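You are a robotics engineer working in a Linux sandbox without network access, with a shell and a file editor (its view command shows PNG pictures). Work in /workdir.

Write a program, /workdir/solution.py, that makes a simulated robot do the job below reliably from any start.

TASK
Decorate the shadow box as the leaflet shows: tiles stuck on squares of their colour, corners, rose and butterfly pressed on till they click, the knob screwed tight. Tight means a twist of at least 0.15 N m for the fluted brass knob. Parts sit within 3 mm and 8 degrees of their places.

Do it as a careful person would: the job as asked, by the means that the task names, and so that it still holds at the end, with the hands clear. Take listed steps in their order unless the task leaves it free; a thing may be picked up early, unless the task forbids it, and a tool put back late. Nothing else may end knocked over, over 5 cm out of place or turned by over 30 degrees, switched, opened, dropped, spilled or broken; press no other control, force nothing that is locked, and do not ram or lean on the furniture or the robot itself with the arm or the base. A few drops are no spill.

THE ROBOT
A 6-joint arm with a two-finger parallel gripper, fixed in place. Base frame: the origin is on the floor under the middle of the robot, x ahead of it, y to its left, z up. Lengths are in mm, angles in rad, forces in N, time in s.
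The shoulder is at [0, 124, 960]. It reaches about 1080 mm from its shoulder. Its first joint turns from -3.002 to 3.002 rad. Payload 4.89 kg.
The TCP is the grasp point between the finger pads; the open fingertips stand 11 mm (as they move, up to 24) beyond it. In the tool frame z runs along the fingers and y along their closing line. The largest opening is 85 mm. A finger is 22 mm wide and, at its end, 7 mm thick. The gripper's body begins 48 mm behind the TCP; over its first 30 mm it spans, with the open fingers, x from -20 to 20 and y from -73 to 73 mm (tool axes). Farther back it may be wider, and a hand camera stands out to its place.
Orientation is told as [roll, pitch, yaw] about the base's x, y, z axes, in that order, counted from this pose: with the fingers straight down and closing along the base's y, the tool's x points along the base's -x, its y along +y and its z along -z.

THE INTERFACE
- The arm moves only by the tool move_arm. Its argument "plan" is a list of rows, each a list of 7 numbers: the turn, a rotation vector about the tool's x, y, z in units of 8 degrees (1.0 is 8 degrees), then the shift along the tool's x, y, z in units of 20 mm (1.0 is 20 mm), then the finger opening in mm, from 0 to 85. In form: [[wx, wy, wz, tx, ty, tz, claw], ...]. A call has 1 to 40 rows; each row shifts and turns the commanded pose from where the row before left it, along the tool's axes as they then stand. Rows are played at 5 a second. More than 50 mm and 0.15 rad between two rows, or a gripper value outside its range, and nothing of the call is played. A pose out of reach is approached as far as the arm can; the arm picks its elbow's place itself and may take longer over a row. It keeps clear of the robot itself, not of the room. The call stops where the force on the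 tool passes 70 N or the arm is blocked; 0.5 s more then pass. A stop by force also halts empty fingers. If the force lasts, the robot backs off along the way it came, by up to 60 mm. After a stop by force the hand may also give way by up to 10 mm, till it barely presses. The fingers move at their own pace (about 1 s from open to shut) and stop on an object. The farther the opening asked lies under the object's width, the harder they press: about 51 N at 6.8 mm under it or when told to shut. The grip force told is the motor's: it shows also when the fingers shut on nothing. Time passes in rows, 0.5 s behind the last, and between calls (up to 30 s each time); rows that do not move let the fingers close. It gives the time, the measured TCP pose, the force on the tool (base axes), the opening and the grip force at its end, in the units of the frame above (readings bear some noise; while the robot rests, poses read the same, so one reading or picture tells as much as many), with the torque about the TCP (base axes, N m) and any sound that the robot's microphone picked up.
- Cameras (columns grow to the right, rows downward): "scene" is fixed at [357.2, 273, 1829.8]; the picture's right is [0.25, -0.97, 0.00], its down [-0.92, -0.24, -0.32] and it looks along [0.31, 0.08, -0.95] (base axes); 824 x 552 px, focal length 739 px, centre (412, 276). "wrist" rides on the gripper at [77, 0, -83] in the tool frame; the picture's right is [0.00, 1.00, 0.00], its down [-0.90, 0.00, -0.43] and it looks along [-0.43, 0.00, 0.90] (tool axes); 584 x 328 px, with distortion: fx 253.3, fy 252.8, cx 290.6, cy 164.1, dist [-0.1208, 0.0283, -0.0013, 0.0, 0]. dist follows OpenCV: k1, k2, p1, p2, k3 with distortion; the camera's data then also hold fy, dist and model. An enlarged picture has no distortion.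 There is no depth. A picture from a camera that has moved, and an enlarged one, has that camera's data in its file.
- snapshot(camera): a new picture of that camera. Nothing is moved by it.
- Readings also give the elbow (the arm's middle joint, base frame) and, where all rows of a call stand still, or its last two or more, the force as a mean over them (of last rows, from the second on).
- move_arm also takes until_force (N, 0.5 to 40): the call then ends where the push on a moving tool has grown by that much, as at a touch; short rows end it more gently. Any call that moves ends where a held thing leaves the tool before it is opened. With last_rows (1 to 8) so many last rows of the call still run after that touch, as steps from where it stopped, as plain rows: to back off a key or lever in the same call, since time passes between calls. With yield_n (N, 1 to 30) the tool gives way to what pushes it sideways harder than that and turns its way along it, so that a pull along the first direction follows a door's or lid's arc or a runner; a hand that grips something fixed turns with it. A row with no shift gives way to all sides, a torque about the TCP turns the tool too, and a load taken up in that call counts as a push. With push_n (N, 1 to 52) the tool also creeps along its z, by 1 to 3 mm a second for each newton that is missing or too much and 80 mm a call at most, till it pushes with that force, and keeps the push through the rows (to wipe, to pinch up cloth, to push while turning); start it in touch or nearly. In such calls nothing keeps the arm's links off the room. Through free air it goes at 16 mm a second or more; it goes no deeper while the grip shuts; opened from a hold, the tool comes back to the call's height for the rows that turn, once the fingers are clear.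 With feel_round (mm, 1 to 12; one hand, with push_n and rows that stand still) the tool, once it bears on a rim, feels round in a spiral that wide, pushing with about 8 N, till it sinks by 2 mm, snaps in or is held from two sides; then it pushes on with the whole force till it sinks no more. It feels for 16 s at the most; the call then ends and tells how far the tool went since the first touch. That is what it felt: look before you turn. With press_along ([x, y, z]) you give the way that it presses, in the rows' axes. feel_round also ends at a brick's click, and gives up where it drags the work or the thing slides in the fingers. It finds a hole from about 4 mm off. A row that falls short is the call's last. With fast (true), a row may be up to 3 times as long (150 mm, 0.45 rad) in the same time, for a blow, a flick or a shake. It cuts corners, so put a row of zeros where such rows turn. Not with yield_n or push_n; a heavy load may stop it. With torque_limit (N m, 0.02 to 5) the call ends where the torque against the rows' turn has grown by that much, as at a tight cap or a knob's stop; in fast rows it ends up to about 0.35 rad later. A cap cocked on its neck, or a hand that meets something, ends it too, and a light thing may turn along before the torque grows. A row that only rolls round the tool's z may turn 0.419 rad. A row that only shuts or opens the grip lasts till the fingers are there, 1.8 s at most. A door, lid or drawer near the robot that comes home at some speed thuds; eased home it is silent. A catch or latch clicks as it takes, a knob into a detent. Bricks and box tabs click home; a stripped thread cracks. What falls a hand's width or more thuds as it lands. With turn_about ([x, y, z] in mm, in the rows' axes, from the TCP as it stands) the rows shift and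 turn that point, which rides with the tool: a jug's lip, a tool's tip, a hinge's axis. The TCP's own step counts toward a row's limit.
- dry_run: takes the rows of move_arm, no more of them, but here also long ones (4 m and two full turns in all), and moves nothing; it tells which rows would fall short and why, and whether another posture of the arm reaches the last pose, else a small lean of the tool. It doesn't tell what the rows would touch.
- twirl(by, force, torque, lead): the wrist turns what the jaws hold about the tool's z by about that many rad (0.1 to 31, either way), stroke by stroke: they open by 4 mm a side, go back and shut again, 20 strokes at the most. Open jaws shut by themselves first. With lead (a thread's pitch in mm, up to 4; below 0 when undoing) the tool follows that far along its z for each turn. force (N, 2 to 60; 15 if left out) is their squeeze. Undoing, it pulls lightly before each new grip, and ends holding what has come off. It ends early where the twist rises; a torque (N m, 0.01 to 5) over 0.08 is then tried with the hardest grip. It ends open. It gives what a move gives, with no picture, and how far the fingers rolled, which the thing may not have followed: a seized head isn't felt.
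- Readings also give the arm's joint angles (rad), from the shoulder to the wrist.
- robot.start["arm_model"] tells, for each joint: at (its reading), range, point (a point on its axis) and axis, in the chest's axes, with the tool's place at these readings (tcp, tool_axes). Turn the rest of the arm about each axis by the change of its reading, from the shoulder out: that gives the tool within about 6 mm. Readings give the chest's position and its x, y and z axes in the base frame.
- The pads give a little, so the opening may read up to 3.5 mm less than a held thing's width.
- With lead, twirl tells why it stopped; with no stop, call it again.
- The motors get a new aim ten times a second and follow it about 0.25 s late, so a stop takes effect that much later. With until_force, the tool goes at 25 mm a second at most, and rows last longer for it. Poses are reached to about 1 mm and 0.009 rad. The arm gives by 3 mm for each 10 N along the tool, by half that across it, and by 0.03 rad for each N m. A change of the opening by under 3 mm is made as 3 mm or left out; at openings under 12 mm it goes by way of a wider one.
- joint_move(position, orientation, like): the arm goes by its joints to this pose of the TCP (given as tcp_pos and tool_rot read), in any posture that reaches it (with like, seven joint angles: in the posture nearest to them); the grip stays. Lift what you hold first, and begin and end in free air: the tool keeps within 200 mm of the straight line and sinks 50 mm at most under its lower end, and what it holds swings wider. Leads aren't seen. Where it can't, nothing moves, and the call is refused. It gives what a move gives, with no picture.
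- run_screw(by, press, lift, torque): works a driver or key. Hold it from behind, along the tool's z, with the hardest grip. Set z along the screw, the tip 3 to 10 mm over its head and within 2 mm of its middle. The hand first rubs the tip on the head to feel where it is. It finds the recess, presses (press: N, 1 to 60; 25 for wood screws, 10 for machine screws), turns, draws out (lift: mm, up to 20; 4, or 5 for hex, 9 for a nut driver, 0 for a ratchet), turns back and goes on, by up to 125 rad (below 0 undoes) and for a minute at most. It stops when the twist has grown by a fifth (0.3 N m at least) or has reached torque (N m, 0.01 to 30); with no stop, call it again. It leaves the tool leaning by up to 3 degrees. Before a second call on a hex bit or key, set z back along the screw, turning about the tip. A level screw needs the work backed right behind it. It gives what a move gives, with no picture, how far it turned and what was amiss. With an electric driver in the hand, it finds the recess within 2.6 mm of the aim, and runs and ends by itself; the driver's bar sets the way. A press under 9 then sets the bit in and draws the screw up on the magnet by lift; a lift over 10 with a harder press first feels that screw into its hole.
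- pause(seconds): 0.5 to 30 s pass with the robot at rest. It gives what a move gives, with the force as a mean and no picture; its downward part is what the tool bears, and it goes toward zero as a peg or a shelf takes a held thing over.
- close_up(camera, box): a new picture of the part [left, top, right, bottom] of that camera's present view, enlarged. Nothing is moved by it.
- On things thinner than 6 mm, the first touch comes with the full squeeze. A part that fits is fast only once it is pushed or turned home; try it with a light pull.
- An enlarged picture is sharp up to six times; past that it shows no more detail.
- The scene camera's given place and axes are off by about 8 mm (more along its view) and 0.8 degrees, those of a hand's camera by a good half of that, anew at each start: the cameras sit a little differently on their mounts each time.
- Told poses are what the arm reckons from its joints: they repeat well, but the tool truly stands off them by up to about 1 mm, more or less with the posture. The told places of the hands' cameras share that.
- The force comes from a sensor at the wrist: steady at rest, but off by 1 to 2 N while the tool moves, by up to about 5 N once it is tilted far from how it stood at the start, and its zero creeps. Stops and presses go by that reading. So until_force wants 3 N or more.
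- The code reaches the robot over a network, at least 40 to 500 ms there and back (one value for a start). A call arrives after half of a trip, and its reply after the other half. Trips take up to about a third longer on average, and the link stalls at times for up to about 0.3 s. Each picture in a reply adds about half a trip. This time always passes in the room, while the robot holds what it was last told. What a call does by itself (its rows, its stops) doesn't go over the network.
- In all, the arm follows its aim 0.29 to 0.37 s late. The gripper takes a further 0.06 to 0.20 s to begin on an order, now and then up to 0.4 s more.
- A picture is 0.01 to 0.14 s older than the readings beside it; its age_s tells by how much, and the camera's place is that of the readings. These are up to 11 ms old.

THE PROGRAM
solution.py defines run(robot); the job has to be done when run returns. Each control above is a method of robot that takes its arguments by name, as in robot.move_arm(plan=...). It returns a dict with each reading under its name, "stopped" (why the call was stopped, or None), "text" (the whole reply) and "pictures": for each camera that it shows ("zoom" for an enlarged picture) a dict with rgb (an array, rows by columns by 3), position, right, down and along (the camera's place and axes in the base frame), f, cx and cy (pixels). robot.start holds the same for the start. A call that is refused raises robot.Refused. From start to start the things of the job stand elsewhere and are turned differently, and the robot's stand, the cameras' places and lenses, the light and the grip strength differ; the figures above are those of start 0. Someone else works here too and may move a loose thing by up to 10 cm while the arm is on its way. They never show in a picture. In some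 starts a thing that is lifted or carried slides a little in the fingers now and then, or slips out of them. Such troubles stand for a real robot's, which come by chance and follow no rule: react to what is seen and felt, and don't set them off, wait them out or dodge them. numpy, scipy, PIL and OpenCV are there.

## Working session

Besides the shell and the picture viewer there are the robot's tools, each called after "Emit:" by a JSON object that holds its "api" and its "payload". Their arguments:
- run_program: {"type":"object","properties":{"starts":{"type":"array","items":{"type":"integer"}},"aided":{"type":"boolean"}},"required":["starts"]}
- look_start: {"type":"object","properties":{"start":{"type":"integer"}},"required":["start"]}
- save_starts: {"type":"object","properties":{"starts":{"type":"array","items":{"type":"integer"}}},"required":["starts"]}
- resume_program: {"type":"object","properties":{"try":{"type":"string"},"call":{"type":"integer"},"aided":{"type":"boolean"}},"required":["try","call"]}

Start 0 reads:
clock: 0.0
tcp_pos: [467.3, 347.0, 986.1]
tool_rot: [0.0, 0.002, 0.002]
ft_force: [0.0, 0.0, 0.0]
moment: [0.0, 0.0, 0.0]
grip_width: 85.3
gripper_force: 0.0
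joint angles: [0.452, 0.134, 0.0, 1.836, 1.97, 1.571, 0.45]
elbow: [108.3, 30.9, 1381.0]
chest position: [-0.3, 0.1, 960.0]
chest axes: [[1.0, 0.0004, 0.0], [-0.0004, 1.0, 0.0], [0.0, 0.0, 1.0]]
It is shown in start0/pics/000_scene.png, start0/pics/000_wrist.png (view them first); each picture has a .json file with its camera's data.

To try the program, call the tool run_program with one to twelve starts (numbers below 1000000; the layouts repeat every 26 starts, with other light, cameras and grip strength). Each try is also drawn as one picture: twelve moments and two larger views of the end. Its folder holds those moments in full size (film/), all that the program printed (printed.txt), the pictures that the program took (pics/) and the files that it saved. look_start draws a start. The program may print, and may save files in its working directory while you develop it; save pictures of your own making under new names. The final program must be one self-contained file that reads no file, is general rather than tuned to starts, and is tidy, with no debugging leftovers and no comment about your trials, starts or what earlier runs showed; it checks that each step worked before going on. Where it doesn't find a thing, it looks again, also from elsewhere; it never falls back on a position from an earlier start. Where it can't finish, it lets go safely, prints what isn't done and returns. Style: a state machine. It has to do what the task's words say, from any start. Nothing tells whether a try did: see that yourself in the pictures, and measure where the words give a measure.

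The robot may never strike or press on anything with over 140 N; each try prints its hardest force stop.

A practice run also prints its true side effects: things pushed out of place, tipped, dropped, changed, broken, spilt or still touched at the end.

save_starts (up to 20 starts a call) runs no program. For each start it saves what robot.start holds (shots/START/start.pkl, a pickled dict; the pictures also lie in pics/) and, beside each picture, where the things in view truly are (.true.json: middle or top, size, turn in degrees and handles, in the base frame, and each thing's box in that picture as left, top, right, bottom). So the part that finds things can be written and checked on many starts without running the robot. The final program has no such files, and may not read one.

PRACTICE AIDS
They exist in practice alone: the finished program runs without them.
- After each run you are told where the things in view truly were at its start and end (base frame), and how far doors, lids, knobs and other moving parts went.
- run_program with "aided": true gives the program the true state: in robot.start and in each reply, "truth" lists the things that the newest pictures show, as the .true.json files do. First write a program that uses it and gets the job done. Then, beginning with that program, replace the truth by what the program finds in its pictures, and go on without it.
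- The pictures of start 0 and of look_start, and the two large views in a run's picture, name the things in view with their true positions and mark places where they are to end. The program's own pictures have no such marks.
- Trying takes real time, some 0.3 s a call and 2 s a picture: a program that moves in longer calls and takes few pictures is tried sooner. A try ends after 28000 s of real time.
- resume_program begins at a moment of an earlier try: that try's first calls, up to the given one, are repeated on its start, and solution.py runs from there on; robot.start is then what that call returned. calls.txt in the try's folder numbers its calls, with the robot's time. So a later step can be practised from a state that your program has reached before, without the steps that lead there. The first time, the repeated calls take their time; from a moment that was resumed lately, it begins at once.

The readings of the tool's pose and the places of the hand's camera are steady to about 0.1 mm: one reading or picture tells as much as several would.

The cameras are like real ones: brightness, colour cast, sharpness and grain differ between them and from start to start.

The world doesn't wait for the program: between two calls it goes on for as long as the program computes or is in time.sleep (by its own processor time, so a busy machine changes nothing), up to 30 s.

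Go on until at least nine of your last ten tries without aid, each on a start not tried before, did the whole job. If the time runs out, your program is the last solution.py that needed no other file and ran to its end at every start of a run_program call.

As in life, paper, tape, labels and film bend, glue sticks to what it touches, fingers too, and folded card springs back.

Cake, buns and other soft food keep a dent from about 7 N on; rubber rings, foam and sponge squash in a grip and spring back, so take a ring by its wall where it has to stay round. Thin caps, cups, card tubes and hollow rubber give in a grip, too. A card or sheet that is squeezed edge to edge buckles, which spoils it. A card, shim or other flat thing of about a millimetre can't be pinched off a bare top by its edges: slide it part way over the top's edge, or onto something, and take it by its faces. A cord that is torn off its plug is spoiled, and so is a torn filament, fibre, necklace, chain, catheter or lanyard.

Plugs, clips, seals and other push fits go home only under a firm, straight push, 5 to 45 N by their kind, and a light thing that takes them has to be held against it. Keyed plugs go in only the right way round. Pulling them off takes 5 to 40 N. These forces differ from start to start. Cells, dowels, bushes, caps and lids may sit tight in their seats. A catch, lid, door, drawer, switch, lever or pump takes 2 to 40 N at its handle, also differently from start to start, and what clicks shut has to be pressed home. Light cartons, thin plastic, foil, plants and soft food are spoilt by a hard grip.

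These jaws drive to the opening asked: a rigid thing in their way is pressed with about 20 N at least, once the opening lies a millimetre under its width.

```bash
cd /workdir; ls -laR . | head -50; cat start0/pics/*.json; nproc; free -g; python3 -c "import cv2, numpy, scipy; print(cv2.__version__, numpy.__version__, scipy.__version__)"
```

```text
.:
total 16
drwxr-xr-x  4 agent agent 4096 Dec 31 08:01 .
drwxr-xr-x 22 root  root  4096 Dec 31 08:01 ..
drwxr-xr-x  2 agent agent 4096 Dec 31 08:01 pics
drwxr-xr-x  3 agent agent 4096 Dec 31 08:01 start0

./pics:
total 8
drwxr-xr-x 2 agent agent 4096 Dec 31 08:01 .
drwxr-xr-x 4 agent agent 4096 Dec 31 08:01 ..

./start0:
total 12
drwxr-xr-x 3 agent agent 4096 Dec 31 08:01 .
drwxr-xr-x 4 agent agent 4096 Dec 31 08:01 ..
drwxr-xr-x 2 agent agent 4096 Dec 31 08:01 pics

./start0/pics:
total 888
drwxr-xr-x 2 agent agent   4096 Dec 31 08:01 .
drwxr-xr-x 3 agent agent   4096 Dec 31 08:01 ..
-rw-r--r-- 1 agent agent    196 Jan  1  1970 000_scene.json
-rw-r--r-- 1 agent agent 625468 Jan  1  1970 000_scene.png
-rw-r--r-- 1 agent agent    271 Jan  1  1970 000_wrist.json
-rw-r--r-- 1 agent agent 265164 Jan  1  1970 000_wrist.png
{"position": [357.2, 273.0, 1829.8], "right": [0.2512, -0.9679, 0.0], "down": [-0.9167, -0.2379, -0.3211], "along": [0.3108, 0.0806, -0.9471], "f": 739.0, "cx": 412.0, "cy": 276.0, "age_s": 0.097}{"position": [391.3, 347.5, 1069.1], "right": [-0.0012, 1.0, -0.0008], "down": [0.9029, 0.0014, 0.4299], "along": [0.4299, -0.0002, -0.9029], "f": 253.3, "cx": 290.6, "cy": 164.1, "fy": 252.8, "dist": [-0.1208, 0.0283, -0.0013, 0.0, 0], "model": "radial", "age_s": 0.031}2
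               total        used        free      shared  buff/cache   available
Mem:               3           0           3           0           0           3
Swap:              0           0           0
4.12.0 2.3.5 1.16.1
```

View /workdir/start0/pics/000_scene.png

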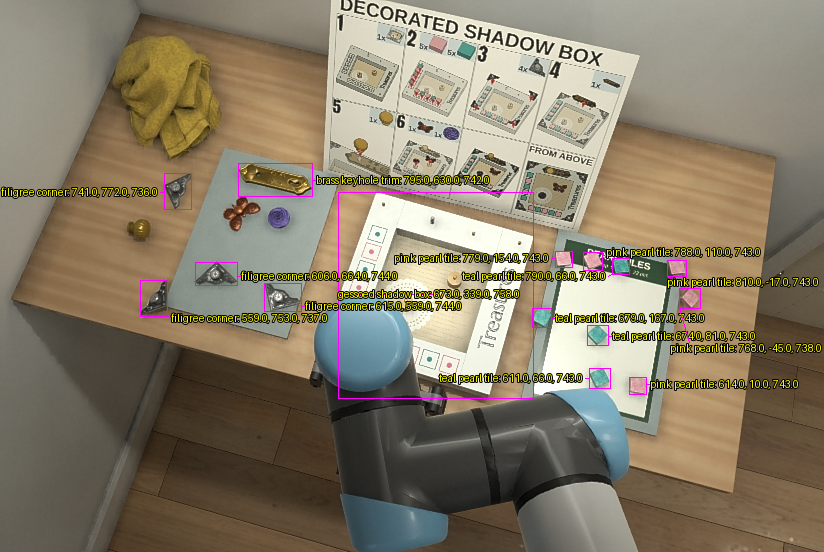

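View /workdir/start0/pics/000_wrist.png

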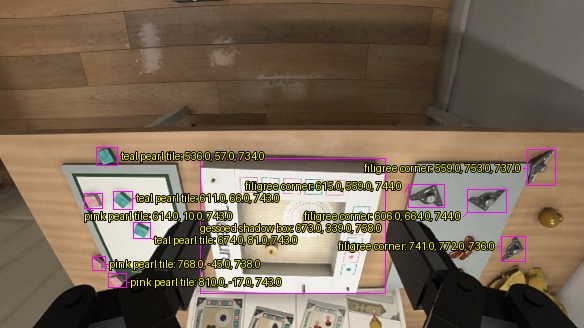

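Emit:
{"api": "save_starts", "payload": {"starts": [0,1,2,3,4,5,6,7,8,9,10,11,12]}}

```text
shots/0: start.pkl, pics/000_scene.true.json, pics/000_wrist.true.json
shots/1: start.pkl, pics/000_scene.true.json, pics/000_wrist.true.json
shots/2: start.pkl, pics/000_scene.true.json, pics/000_wrist.true.json
shots/3: start.pkl, pics/000_scene.true.json, pics/000_wrist.true.json
shots/4: start.pkl, pics/000_scene.true.json, pics/000_wrist.true.json
shots/5: start.pkl, pics/000_scene.true.json, pics/000_wrist.true.json
shots/6: start.pkl, pics/000_scene.true.json, pics/000_wrist.true.json
shots/7: start.pkl, pics/000_scene.true.json, pics/000_wrist.true.json
shots/8: start.pkl, pics/000_scene.true.json, pics/000_wrist.true.json
shots/9: start.pkl, pics/000_scene.true.json, pics/000_wrist.true.json
shots/10: start.pkl, pics/000_scene.true.json, pics/000_wrist.true.json
shots/11: start.pkl, pics/000_scene.true.json, pics/000_wrist.true.json
shots/12: start.pkl, pics/000_scene.true.json, pics/000_wrist.true.json
```

Emit:
{"api": "look_start", "payload": {"start": 1}}

```text
clock: 0.0
tcp_pos: [498.7, 220.4, 1054.2]
tool_rot: [-0.002, 0.002, 0.0]
ft_force: [0.0, 0.0, 0.0]
moment: [0.0, 0.0, 0.0]
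grip_width: 85.2
gripper_force: 0.0
joint angles: [0.19, -0.021, 0.0, 1.82, 1.798, 1.571, 0.19]
elbow: [49.9, 4.8, 1384.9]
chest position: [0.0, 0.1, 960.1]
chest axes: [[1.0, 0.0, 0.0], [0.0, 1.0, 0.0], [0.0, 0.0, 1.0]]
pictures: runs/002_start1/pics/000_scene.png, runs/002_start1/pics/000_wrist.png
```

```bash
cd /workdir; cat shots/0/pics/000_scene.true.json; echo; python3 -c "
import pickle
d=pickle.load(open('shots/0/start.pkl','rb'))
for k,v in d.items():
    if k=='pictures':
        for c,p in v.items(): print(c,{a:(b if a!='rgb' else b.shape) for a,b in p.items()})
    else: print(k,repr(v))
"; ls shots/0/pics
```

```text
{"time_s": 0.0, "things": [{"name": "gessoed shadow box", "centre": [673.0, 339.0, 758.0], "size": [254.0, 254.0, 56.0], "yaw": -92.0, "tilt": 0, "foot_top_z": [730.0, 786.0], "box": [338, 192, 533, 398]}, {"name": "teal pearl tile", "centre": [536.0, 57.0, 734.0], "size": [22.0, 22.0, 9.0], "yaw": -75.0, "tilt": 0, "foot_top_z": [730.0, 739.0]}, {"name": "pink pearl tile", "centre": [779.0, 154.0, 743.0], "size": [22.0, 22.0, 9.0], "yaw": 111.0, "tilt": 0, "foot_top_z": [739.0, 748.0], "box": [555, 251, 572, 267]}, {"name": "teal pearl tile", "centre": [611.0, 66.0, 743.0], "size": [22.0, 22.0, 9.0], "yaw": 127.0, "tilt": 0, "foot_top_z": [739.0, 748.0], "box": [589, 368, 610, 388]}, {"name": "pink pearl tile", "centre": [810.0, -17.0, 743.0], "size": [22.0, 22.0, 9.0], "yaw": -69.0, "tilt": 0, "foot_top_z": [739.0, 748.0], "box": [667, 260, 686, 276]}, {"name": "teal pearl tile", "centre": [790.0, 66.0, 743.0], "size": [22.0, 22.0, 9.0], "yaw": -69.0, "tilt": 0, "foot_top_z": [739.0, 748.0], "box": [612, 258, 629, 274]}, {"name": "pink pearl tile", "centre": [614.0, 10.0, 743.0], "size": [22.0, 22.0, 9.0], "yaw": 95.0, "tilt": 0, "foot_top_z":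 [739.0, 748.0], "box": [629, 377, 646, 394]}, {"name": "teal pearl tile", "centre": [679.0, 167.0, 743.0], "size": [22.0, 22.0, 9.0], "yaw": 75.0, "tilt": 0, "foot_top_z": [738.0, 747.0], "box": [532, 308, 551, 327]}, {"name": "pink pearl tile", "centre": [788.0, 110.0, 743.0], "size": [22.0, 22.0, 9.0], "yaw": 36.0, "tilt": 0, "foot_top_z": [739.0, 748.0], "box": [583, 252, 602, 270]}, {"name": "teal pearl tile", "centre": [674.0, 81.0, 743.0], "size": [22.0, 22.0, 9.0], "yaw": 56.0, "tilt": 0, "foot_top_z": [739.0, 748.0], "box": [587, 325, 608, 345]}, {"name": "pink pearl tile", "centre": [768.0, -45.0, 738.0], "size": [22.0, 22.0, 9.0], "yaw": 151.0, "tilt": 16, "foot_top_z": [730.0, 747.0], "box": [679, 288, 700, 308]}, {"name": "filigree corner", "centre": [615.0, 559.0, 744.0], "size": [46.0, 46.0, 12.0], "yaw": -60.0, "tilt": 0, "foot_top_z": [738.0, 750.0], "box": [264, 283, 301, 311]}, {"name": "filigree corner", "centre": [606.0, 664.0, 744.0], "size": [46.0, 46.0, 12.0], "yaw": 151.0, "tilt": 0, "foot_top_z": [738.0, 750.0], "box": [195, 262, 237, 285]}, {"name": "filigree corner", "centre": [741.0, 772.0, 736.0], "size": [46.0, 46.0, 12.0], "yaw": -137.0, "tilt": 0, "foot_top_z": [730.0, 742.0], "box": [164, 173, 191, 209]}, {"name": "filigree corner", "centre": [559.0, 753.0, 737.0], "size": [46.0, 46.0, 12.0], "yaw": 26.0, "tilt": 20, "foot_top_z": [720.0, 754.0], "box": [140, 280, 167, 316]}, {"name": "brass keyhole trim", "centre": [795.0, 630.0, 742.0], "size": [124.0, 34.0, 8.0], "yaw": -90.0, "tilt": 0, "foot_top_z": [738.0, 746.0], "box": [238, 163, 312, 196]}]}
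stopped None
text 'clock: 0.0\ntcp_pos: [467.3, 347.0, 986.1]\ntool_rot: [0.0, 0.002, 0.002]\nft_force: [0.0, 0.0, 0.0]\nmoment: [0.0, 0.0, 0.0]\ngrip_width: 85.3\ngripper_force: 0.0\njoint angles: [0.452, 0.134, 0.0, 1.836, 1.97, 1.571, 0.45]\nelbow: [108.3, 30.9, 1381.0]\nchest position: [-0.3, 0.1, 960.0]\nchest axes: [[1.0, 0.0004, 0.0], [-0.0004, 1.0, 0.0], [0.0, 0.0, 1.0]]'
clock 0.0
tcp_pos [467.3, 347.0, 986.1]
tool_rot [0.0, 0.002, 0.002]
ft_force [0.0, 0.0, 0.0]
moment [0.0, 0.0, 0.0]
grip_width 85.3
gripper_force 0.0
joint angles [0.452, 0.134, 0.0, 1.836, 1.97, 1.571, 0.45]
elbow [108.3, 30.9, 1381.0]
chest position [-0.3, 0.1, 960.0]
chest axes [[1.0, 0.0004, 0.0], [-0.0004, 1.0, 0.0], [0.0, 0.0, 1.0]]
scene {'position': array([ 357.2,  273. , 1829.8]), 'right': array([ 0.2512, -0.9679,  0.    ]), 'down': array([-0.9167, -0.2379, -0.3211]), 'along': array([ 0.3108,  0.0806, -0.9471]), 'f': 739.0, 'cx': 412.0, 'cy': 276.0, 'age_s': 0.097, 'rgb': (552, 824, 3)}
wrist {'position': array([ 391.3,  347.5, 1069.1]), 'right': array([-1.2e-03,  1.0e+00, -8.0e-04]), 'down': array([0.9029, 0.0014, 0.4299]), 'along': array([ 4.299e-01, -2.000e-04, -9.029e-01]), 'f': 253.3, 'cx': 290.6, 'cy': 164.1, 'fy': 252.8, 'dist': array([-0.1208,  0.0283, -0.0013,  0.    ,  0.    ]), 'model': 'radial', 'age_s': 0.031, 'rgb': (328, 584, 3)}
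arm_model {'at': [0.45169, 0.13456, 0.0, 1.83678, 1.97048, 1.5701, 0.45099], 'range': [[-2.96706, 2.96706], [-1.65806, 1.95477], [0.0, 0.0], [0.03491, 2.86234], [-1.15192, 4.76475], [-2.96706, 2.96706], [-3.05433, 3.05433]], 'point': [[60.0, 0.0, 0.0], [-0.2, 124.2, 0.0], [-0.2, 124.2, 0.0], [108.2, 31.2, 421.2], [433.0, 188.7, 268.4], [377.6, 303.0, 268.4], [467.4, 346.7, 168.3]], 'axis': [[0.0, 0.0, 1.0], [-0.4365, 0.8997, 0.0], [0.0, 0.0, 0.0], [-0.4365, 0.8997, 0.0], [0.4365, -0.8997, 0.0], [-0.8997, -0.4365, 0.0007], [-0.0009, 0.0004, -1.0]], 'slides': [False, False, False, False, False, False, False], 'tcp': [467.3, 346.8, 26.3], 'tool_axes': [[-1.0, -0.0007, 0.0009], [-0.0007, 1.0, 0.0004], [-0.0009, 0.0004, -1.0]]}
000_scene.json
000_scene.png
000_scene.true.json
000_wrist.json
000_wrist.png
000_wrist.true.json
```

View /workdir/runs/002_start1/pics/000_scene.png

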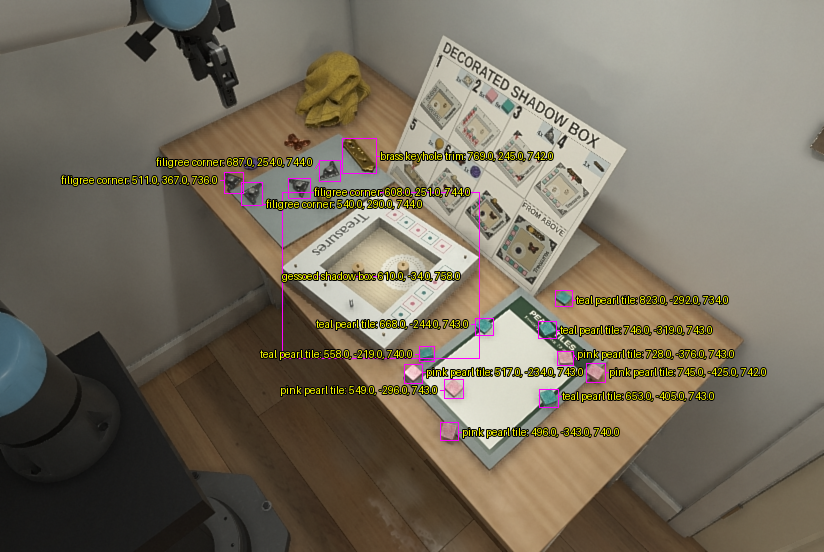

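Emit:
{"api": "save_starts", "payload": {"starts": [13,14,15,16,17,18,19,20,21,22,23,24,25]}}

```text
shots/13: start.pkl, pics/000_scene.true.json, pics/000_wrist.true.json
shots/14: start.pkl, pics/000_scene.true.json, pics/000_wrist.true.json
shots/15: start.pkl, pics/000_scene.true.json, pics/000_wrist.true.json
shots/16: start.pkl, pics/000_scene.true.json, pics/000_wrist.true.json
shots/17: start.pkl, pics/000_scene.true.json, pics/000_wrist.true.json
shots/18: start.pkl, pics/000_scene.true.json, pics/000_wrist.true.json
shots/19: start.pkl, pics/000_scene.true.json, pics/000_wrist.true.json
shots/20: start.pkl, pics/000_scene.true.json, pics/000_wrist.true.json
shots/21: start.pkl, pics/000_scene.true.json, pics/000_wrist.true.json
shots/22: start.pkl, pics/000_scene.true.json, pics/000_wrist.true.json
shots/23: start.pkl, pics/000_scene.true.json, pics/000_wrist.true.json
shots/24: start.pkl, pics/000_scene.true.json, pics/000_wrist.true.json
shots/25: start.pkl, pics/000_scene.true.json, pics/000_wrist.true.json
```

```bash
cd /workdir; mkdir -p tmp; python3 -c "
import pickle, numpy as np, cv2
ims=[pickle.load(open(f'shots/{i}/start.pkl','rb'))['pictures']['scene']['rgb'] for i in range(26)]
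print(set(i.shape for i in ims))
for k in range(0,26,6):
    s=[cv2.resize(i,(824,552)) for i in ims[k:k+6]]
    while len(s)<6: s.append(np.zeros_like(s[0]))
    m=np.vstack([np.hstack(s[j:j+2]) for j in (0,2,4)])
    cv2.imwrite(f'tmp/m{k//6}.png',m[...,::-1])
import json
for i in range(26):
    d=pickle.load(open(f'shots/{i}/start.pkl','rb'))
    t=json.load(open(f'shots/{i}/pics/000_scene.true.json'))['things']
    from collections import Counter
    b=[x for x in t if 'box' in x['name']]
    s=d['pictures']['scene']; w=d['pictures']['wrist']
    print(i,d['tcp_pos'],d['chest position'],s['position'],s['f'],w['f'],[(x['centre'],x['size'],x['yaw'],x['foot_top_z']) for x in b],dict(Counter(x['name'] for x in t)))
"
```

```text
{(552, 824, 3)}
0 [467.3, 347.0, 986.1] [-0.3, 0.1, 960.0] [ 357.2  273.  1829.8] 739.0 253.3 [([673.0, 339.0, 758.0], [254.0, 254.0, 56.0], -92.0, [730.0, 786.0])] {'gessoed shadow box': 1, 'teal pearl tile': 5, 'pink pearl tile': 5, 'filigree corner': 4, 'brass keyhole trim': 1}
1 [498.7, 220.4, 1054.2] [0.0, 0.1, 960.1] [ 231.8 -574.4 1612.2] 582.2 253.3 [([610.0, -34.0, 758.0], [254.0, 254.0, 56.0], 98.0, [730.0, 786.0])] {'gessoed shadow box': 1, 'teal pearl tile': 5, 'pink pearl tile': 5, 'filigree corner': 4, 'brass keyhole trim': 1}
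2 [481.1, 404.8, 1039.3] [0.1, -0.3, 960.0] [ 189.5 -327.2 1404.4] 655.8 253.3 [([563.0, 370.0, 758.0], [254.0, 254.0, 56.0], -87.0, [730.0, 786.0])] {'gessoed shadow box': 1, 'teal pearl tile': 5, 'pink pearl tile': 5, 'filigree corner': 4, 'brass keyhole trim': 1}
3 [194.9, 523.9, 1081.1] [0.1, -0.1, 960.0] [  67.  -289.9 1422.3] 758.3 253.3 [([620.0, 355.0, 758.0], [254.0, 254.0, 56.0], -86.0, [730.0, 786.0])] {'gessoed shadow box': 1, 'teal pearl tile': 5, 'pink pearl tile': 5, 'filigree corner': 4, 'brass keyhole trim': 1}
4 [434.0, -410.4, 981.7] [-0.0, -0.0, 960.1] [-258.6 -361.  1450.6] 731.1 253.3 [([552.0, -410.0, 758.0], [254.0, 254.0, 56.0], -135.0, [730.0, 786.0])] {'gessoed shadow box': 1, 'teal pearl tile': 5, 'pink pearl tile': 5, 'filigree corner': 4, 'brass keyhole trim': 1}
5 [598.9, 117.8, 1052.3] [0.0, -0.0, 959.9] [ 234.3  464.9 1789. ] 696.6 253.3 [([630.0, 350.0, 758.0], [254.0, 254.0, 56.0], -90.0, [730.0, 786.0])] {'gessoed shadow box': 1, 'teal pearl tile': 5, 'pink pearl tile': 5, 'filigree corner': 4, 'brass keyhole trim': 1}
6 [554.1, 83.1, 1002.8] [0.1, 0.0, 959.9] [ 388.   402.6 1825.7] 647.9 253.3 [([672.0, 355.0, 758.0], [254.0, 254.0, 56.0], -90.0, [730.0, 786.0])] {'gessoed shadow box': 1, 'teal pearl tile': 5, 'pink pearl tile': 5, 'filigree corner': 4, 'brass keyhole trim': 1}
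7 [479.2, -90.9, 1078.8] [-0.0, -0.1, 959.8] [-542.2 -431.  1666. ] 758.3 253.3 [([542.0, -301.0, 758.0], [254.0, 254.0, 56.0], -136.0, [730.0, 786.0])] {'gessoed shadow box': 1, 'teal pearl tile': 5, 'pink pearl tile': 5, 'filigree corner': 4, 'brass keyhole trim': 1}
8 [327.5, 410.3, 1040.8] [-0.0, 0.2, 960.1] [ 518.5 -149.9 1627.7] 596.1 253.3 [([484.0, 441.0, 758.0], [254.0, 254.0, 56.0], -47.0, [730.0, 786.0])] {'gessoed shadow box': 1, 'teal pearl tile': 5, 'pink pearl tile': 5, 'filigree corner': 3, 'brass keyhole trim': 1, 'fluted brass knob': 1}
9 [469.2, 292.7, 1042.3] [0.1, -0.1, 959.8] [ 114.   546.  1775.8] 668.2 253.3 [([510.0, 459.0, 758.0], [254.0, 254.0, 56.0], -86.0, [730.0, 786.0])] {'gessoed shadow box': 1, 'teal pearl tile': 5, 'pink pearl tile': 5, 'filigree corner': 4, 'brass keyhole trim': 1}
10 [571.7, 220.9, 1044.4] [-0.1, -0.0, 960.1] [ 203.2  484.6 1786.7] 645.8 253.3 [([553.0, 401.0, 758.0], [254.0, 254.0, 56.0], 102.0, [730.0, 786.0])] {'gessoed shadow box': 1, 'teal pearl tile': 5, 'pink pearl tile': 5, 'filigree corner': 4, 'brass keyhole trim': 1}
11 [236.1, 366.1, 981.4] [-0.1, 0.1, 960.1] [ 219.8 -225.  1480.4] 662.8 253.3 [([558.0, 451.0, 758.0], [254.0, 254.0, 56.0], -95.0, [730.0, 786.0])] {'gessoed shadow box': 1, 'teal pearl tile': 5, 'pink pearl tile': 5, 'filigree corner': 4, 'brass keyhole trim': 1}
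12 [382.3, 332.0, 1009.9] [-0.1, -0.0, 959.9] [   6.6 -491.7 1646. ] 758.3 253.3 [([570.0, 409.0, 758.0], [254.0, 254.0, 56.0], -7.0, [730.0, 786.0])] {'gessoed shadow box': 1, 'teal pearl tile': 5, 'pink pearl tile': 5, 'filigree corner': 4, 'brass keyhole trim': 1}
13 [498.3, 293.4, 1086.0] [0.1, -0.1, 960.0] [ 233.7 -734.5 1542.4] 637.3 253.3 [([657.0, -82.0, 758.0], [254.0, 254.0, 56.0], -2.0, [730.0, 786.0])] {'gessoed shadow box': 1, 'teal pearl tile': 5, 'pink pearl tile': 5, 'filigree corner': 4, 'brass keyhole trim': 1}
14 [34.5, 580.5, 1044.9] [-0.1, -0.1, 960.0] [  43.4 -111.8 1622.2] 749.7 253.3 [([510.0, 391.0, 758.0], [254.0, 254.0, 56.0], -92.0, [730.0, 786.0])] {'gessoed shadow box': 1, 'teal pearl tile': 5, 'pink pearl tile': 5, 'filigree corner': 4, 'brass keyhole trim': 1}
15 [526.7, 101.1, 1073.1] [0.1, -0.0, 960.0] [ 153.8  480.1 1763.5] 758.3 253.3 [([574.0, 469.0, 758.0], [254.0, 254.0, 56.0], -93.0, [730.0, 786.0])] {'gessoed shadow box': 1, 'teal pearl tile': 5, 'pink pearl tile': 5, 'filigree corner': 4, 'brass keyhole trim': 1}
16 [490.9, 224.8, 1041.0] [-0.1, 0.0, 960.1] [ -29.6 -545.1 1601.8] 758.3 253.3 [([562.0, 362.0, 758.0], [254.0, 254.0, 56.0], -86.0, [730.0, 786.0])] {'gessoed shadow box': 1, 'teal pearl tile': 5, 'pink pearl tile': 5, 'filigree corner': 4, 'brass keyhole trim': 1}
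17 [588.0, -134.2, 1041.0] [-0.0, 0.0, 960.1] [-113.1 -634.9 1438.7] 624.8 253.3 [([545.0, -325.0, 758.0], [254.0, 254.0, 56.0], -136.0, [730.0, 786.0])] {'gessoed shadow box': 1, 'teal pearl tile': 5, 'pink pearl tile': 5, 'filigree corner': 4, 'brass keyhole trim': 1}
18 [611.0, 0.9, 1061.6] [0.2, -0.1, 960.1] [ 309.1 -380.3 1246. ] 670.4 253.3 [([564.0, 405.0, 758.0], [254.0, 254.0, 56.0], -89.0, [730.0, 786.0])] {'gessoed shadow box': 1, 'teal pearl tile': 5, 'pink pearl tile': 5, 'filigree corner': 4, 'brass keyhole trim': 1}
19 [526.1, 217.2, 1052.1] [0.0, 0.1, 960.1] [ 231.7  500.6 1831.2] 629.4 253.3 [([515.0, 382.0, 758.0], [254.0, 254.0, 56.0], -9.0, [730.0, 786.0])] {'gessoed shadow box': 1, 'teal pearl tile': 5, 'pink pearl tile': 5, 'filigree corner': 4, 'brass keyhole trim': 1}
20 [297.7, 442.5, 1021.1] [-0.1, 0.2, 960.0] [ 190.2 -255.1 1466.6] 681.5 253.3 [([558.0, 392.0, 758.0], [254.0, 254.0, 56.0], -91.0, [730.0, 786.0])] {'gessoed shadow box': 1, 'teal pearl tile': 5, 'pink pearl tile': 5, 'filigree corner': 4, 'brass keyhole trim': 1}
21 [542.8, 28.7, 1065.8] [-0.1, 0.0, 960.0] [ 198.3 -994.4 1254.8] 758.3 253.3 [([619.0, 154.0, 758.0], [254.0, 254.0, 56.0], -85.0, [730.0, 786.0])] {'gessoed shadow box': 1, 'teal pearl tile': 5, 'pink pearl tile': 5, 'filigree corner': 4, 'brass keyhole trim': 1}
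22 [314.7, 338.2, 1011.0] [0.0, -0.2, 960.3] [ 224.2 -325.5 1362.7] 703.9 253.3 [([513.0, 438.0, 758.0], [254.0, 254.0, 56.0], -88.0, [730.0, 786.0])] {'gessoed shadow box': 1, 'teal pearl tile': 5, 'pink pearl tile': 5, 'filigree corner': 4, 'brass keyhole trim': 1}
23 [178.2, 431.9, 995.8] [0.1, -0.0, 960.0] [ -12.  -140.8 1977.9] 758.3 253.3 [([666.0, 417.0, 758.0], [254.0, 254.0, 56.0], -91.0, [730.0, 786.0])] {'gessoed shadow box': 1, 'teal pearl tile': 5, 'pink pearl tile': 5, 'filigree corner': 4, 'brass keyhole trim': 1}
24 [557.2, -59.6, 1073.0] [-0.1, 0.1, 960.0] [ 146.9 -104.8 1638.9] 758.3 253.3 [([572.0, 462.0, 758.0], [254.0, 254.0, 56.0], -93.0, [730.0, 786.0])] {'gessoed shadow box': 1, 'teal pearl tile': 5, 'pink pearl tile': 5, 'filigree corner': 4, 'brass keyhole trim': 1}
25 [384.2, 404.1, 1084.3] [-0.0, 0.0, 960.0] [ 254.5 -301.1 1366. ] 671.6 253.3 [([553.0, 448.0, 758.0], [254.0, 254.0, 56.0], -89.0, [730.0, 786.0])] {'gessoed shadow box': 1, 'teal pearl tile': 5, 'pink pearl tile': 5, 'filigree corner': 4, 'brass keyhole trim': 1}
```

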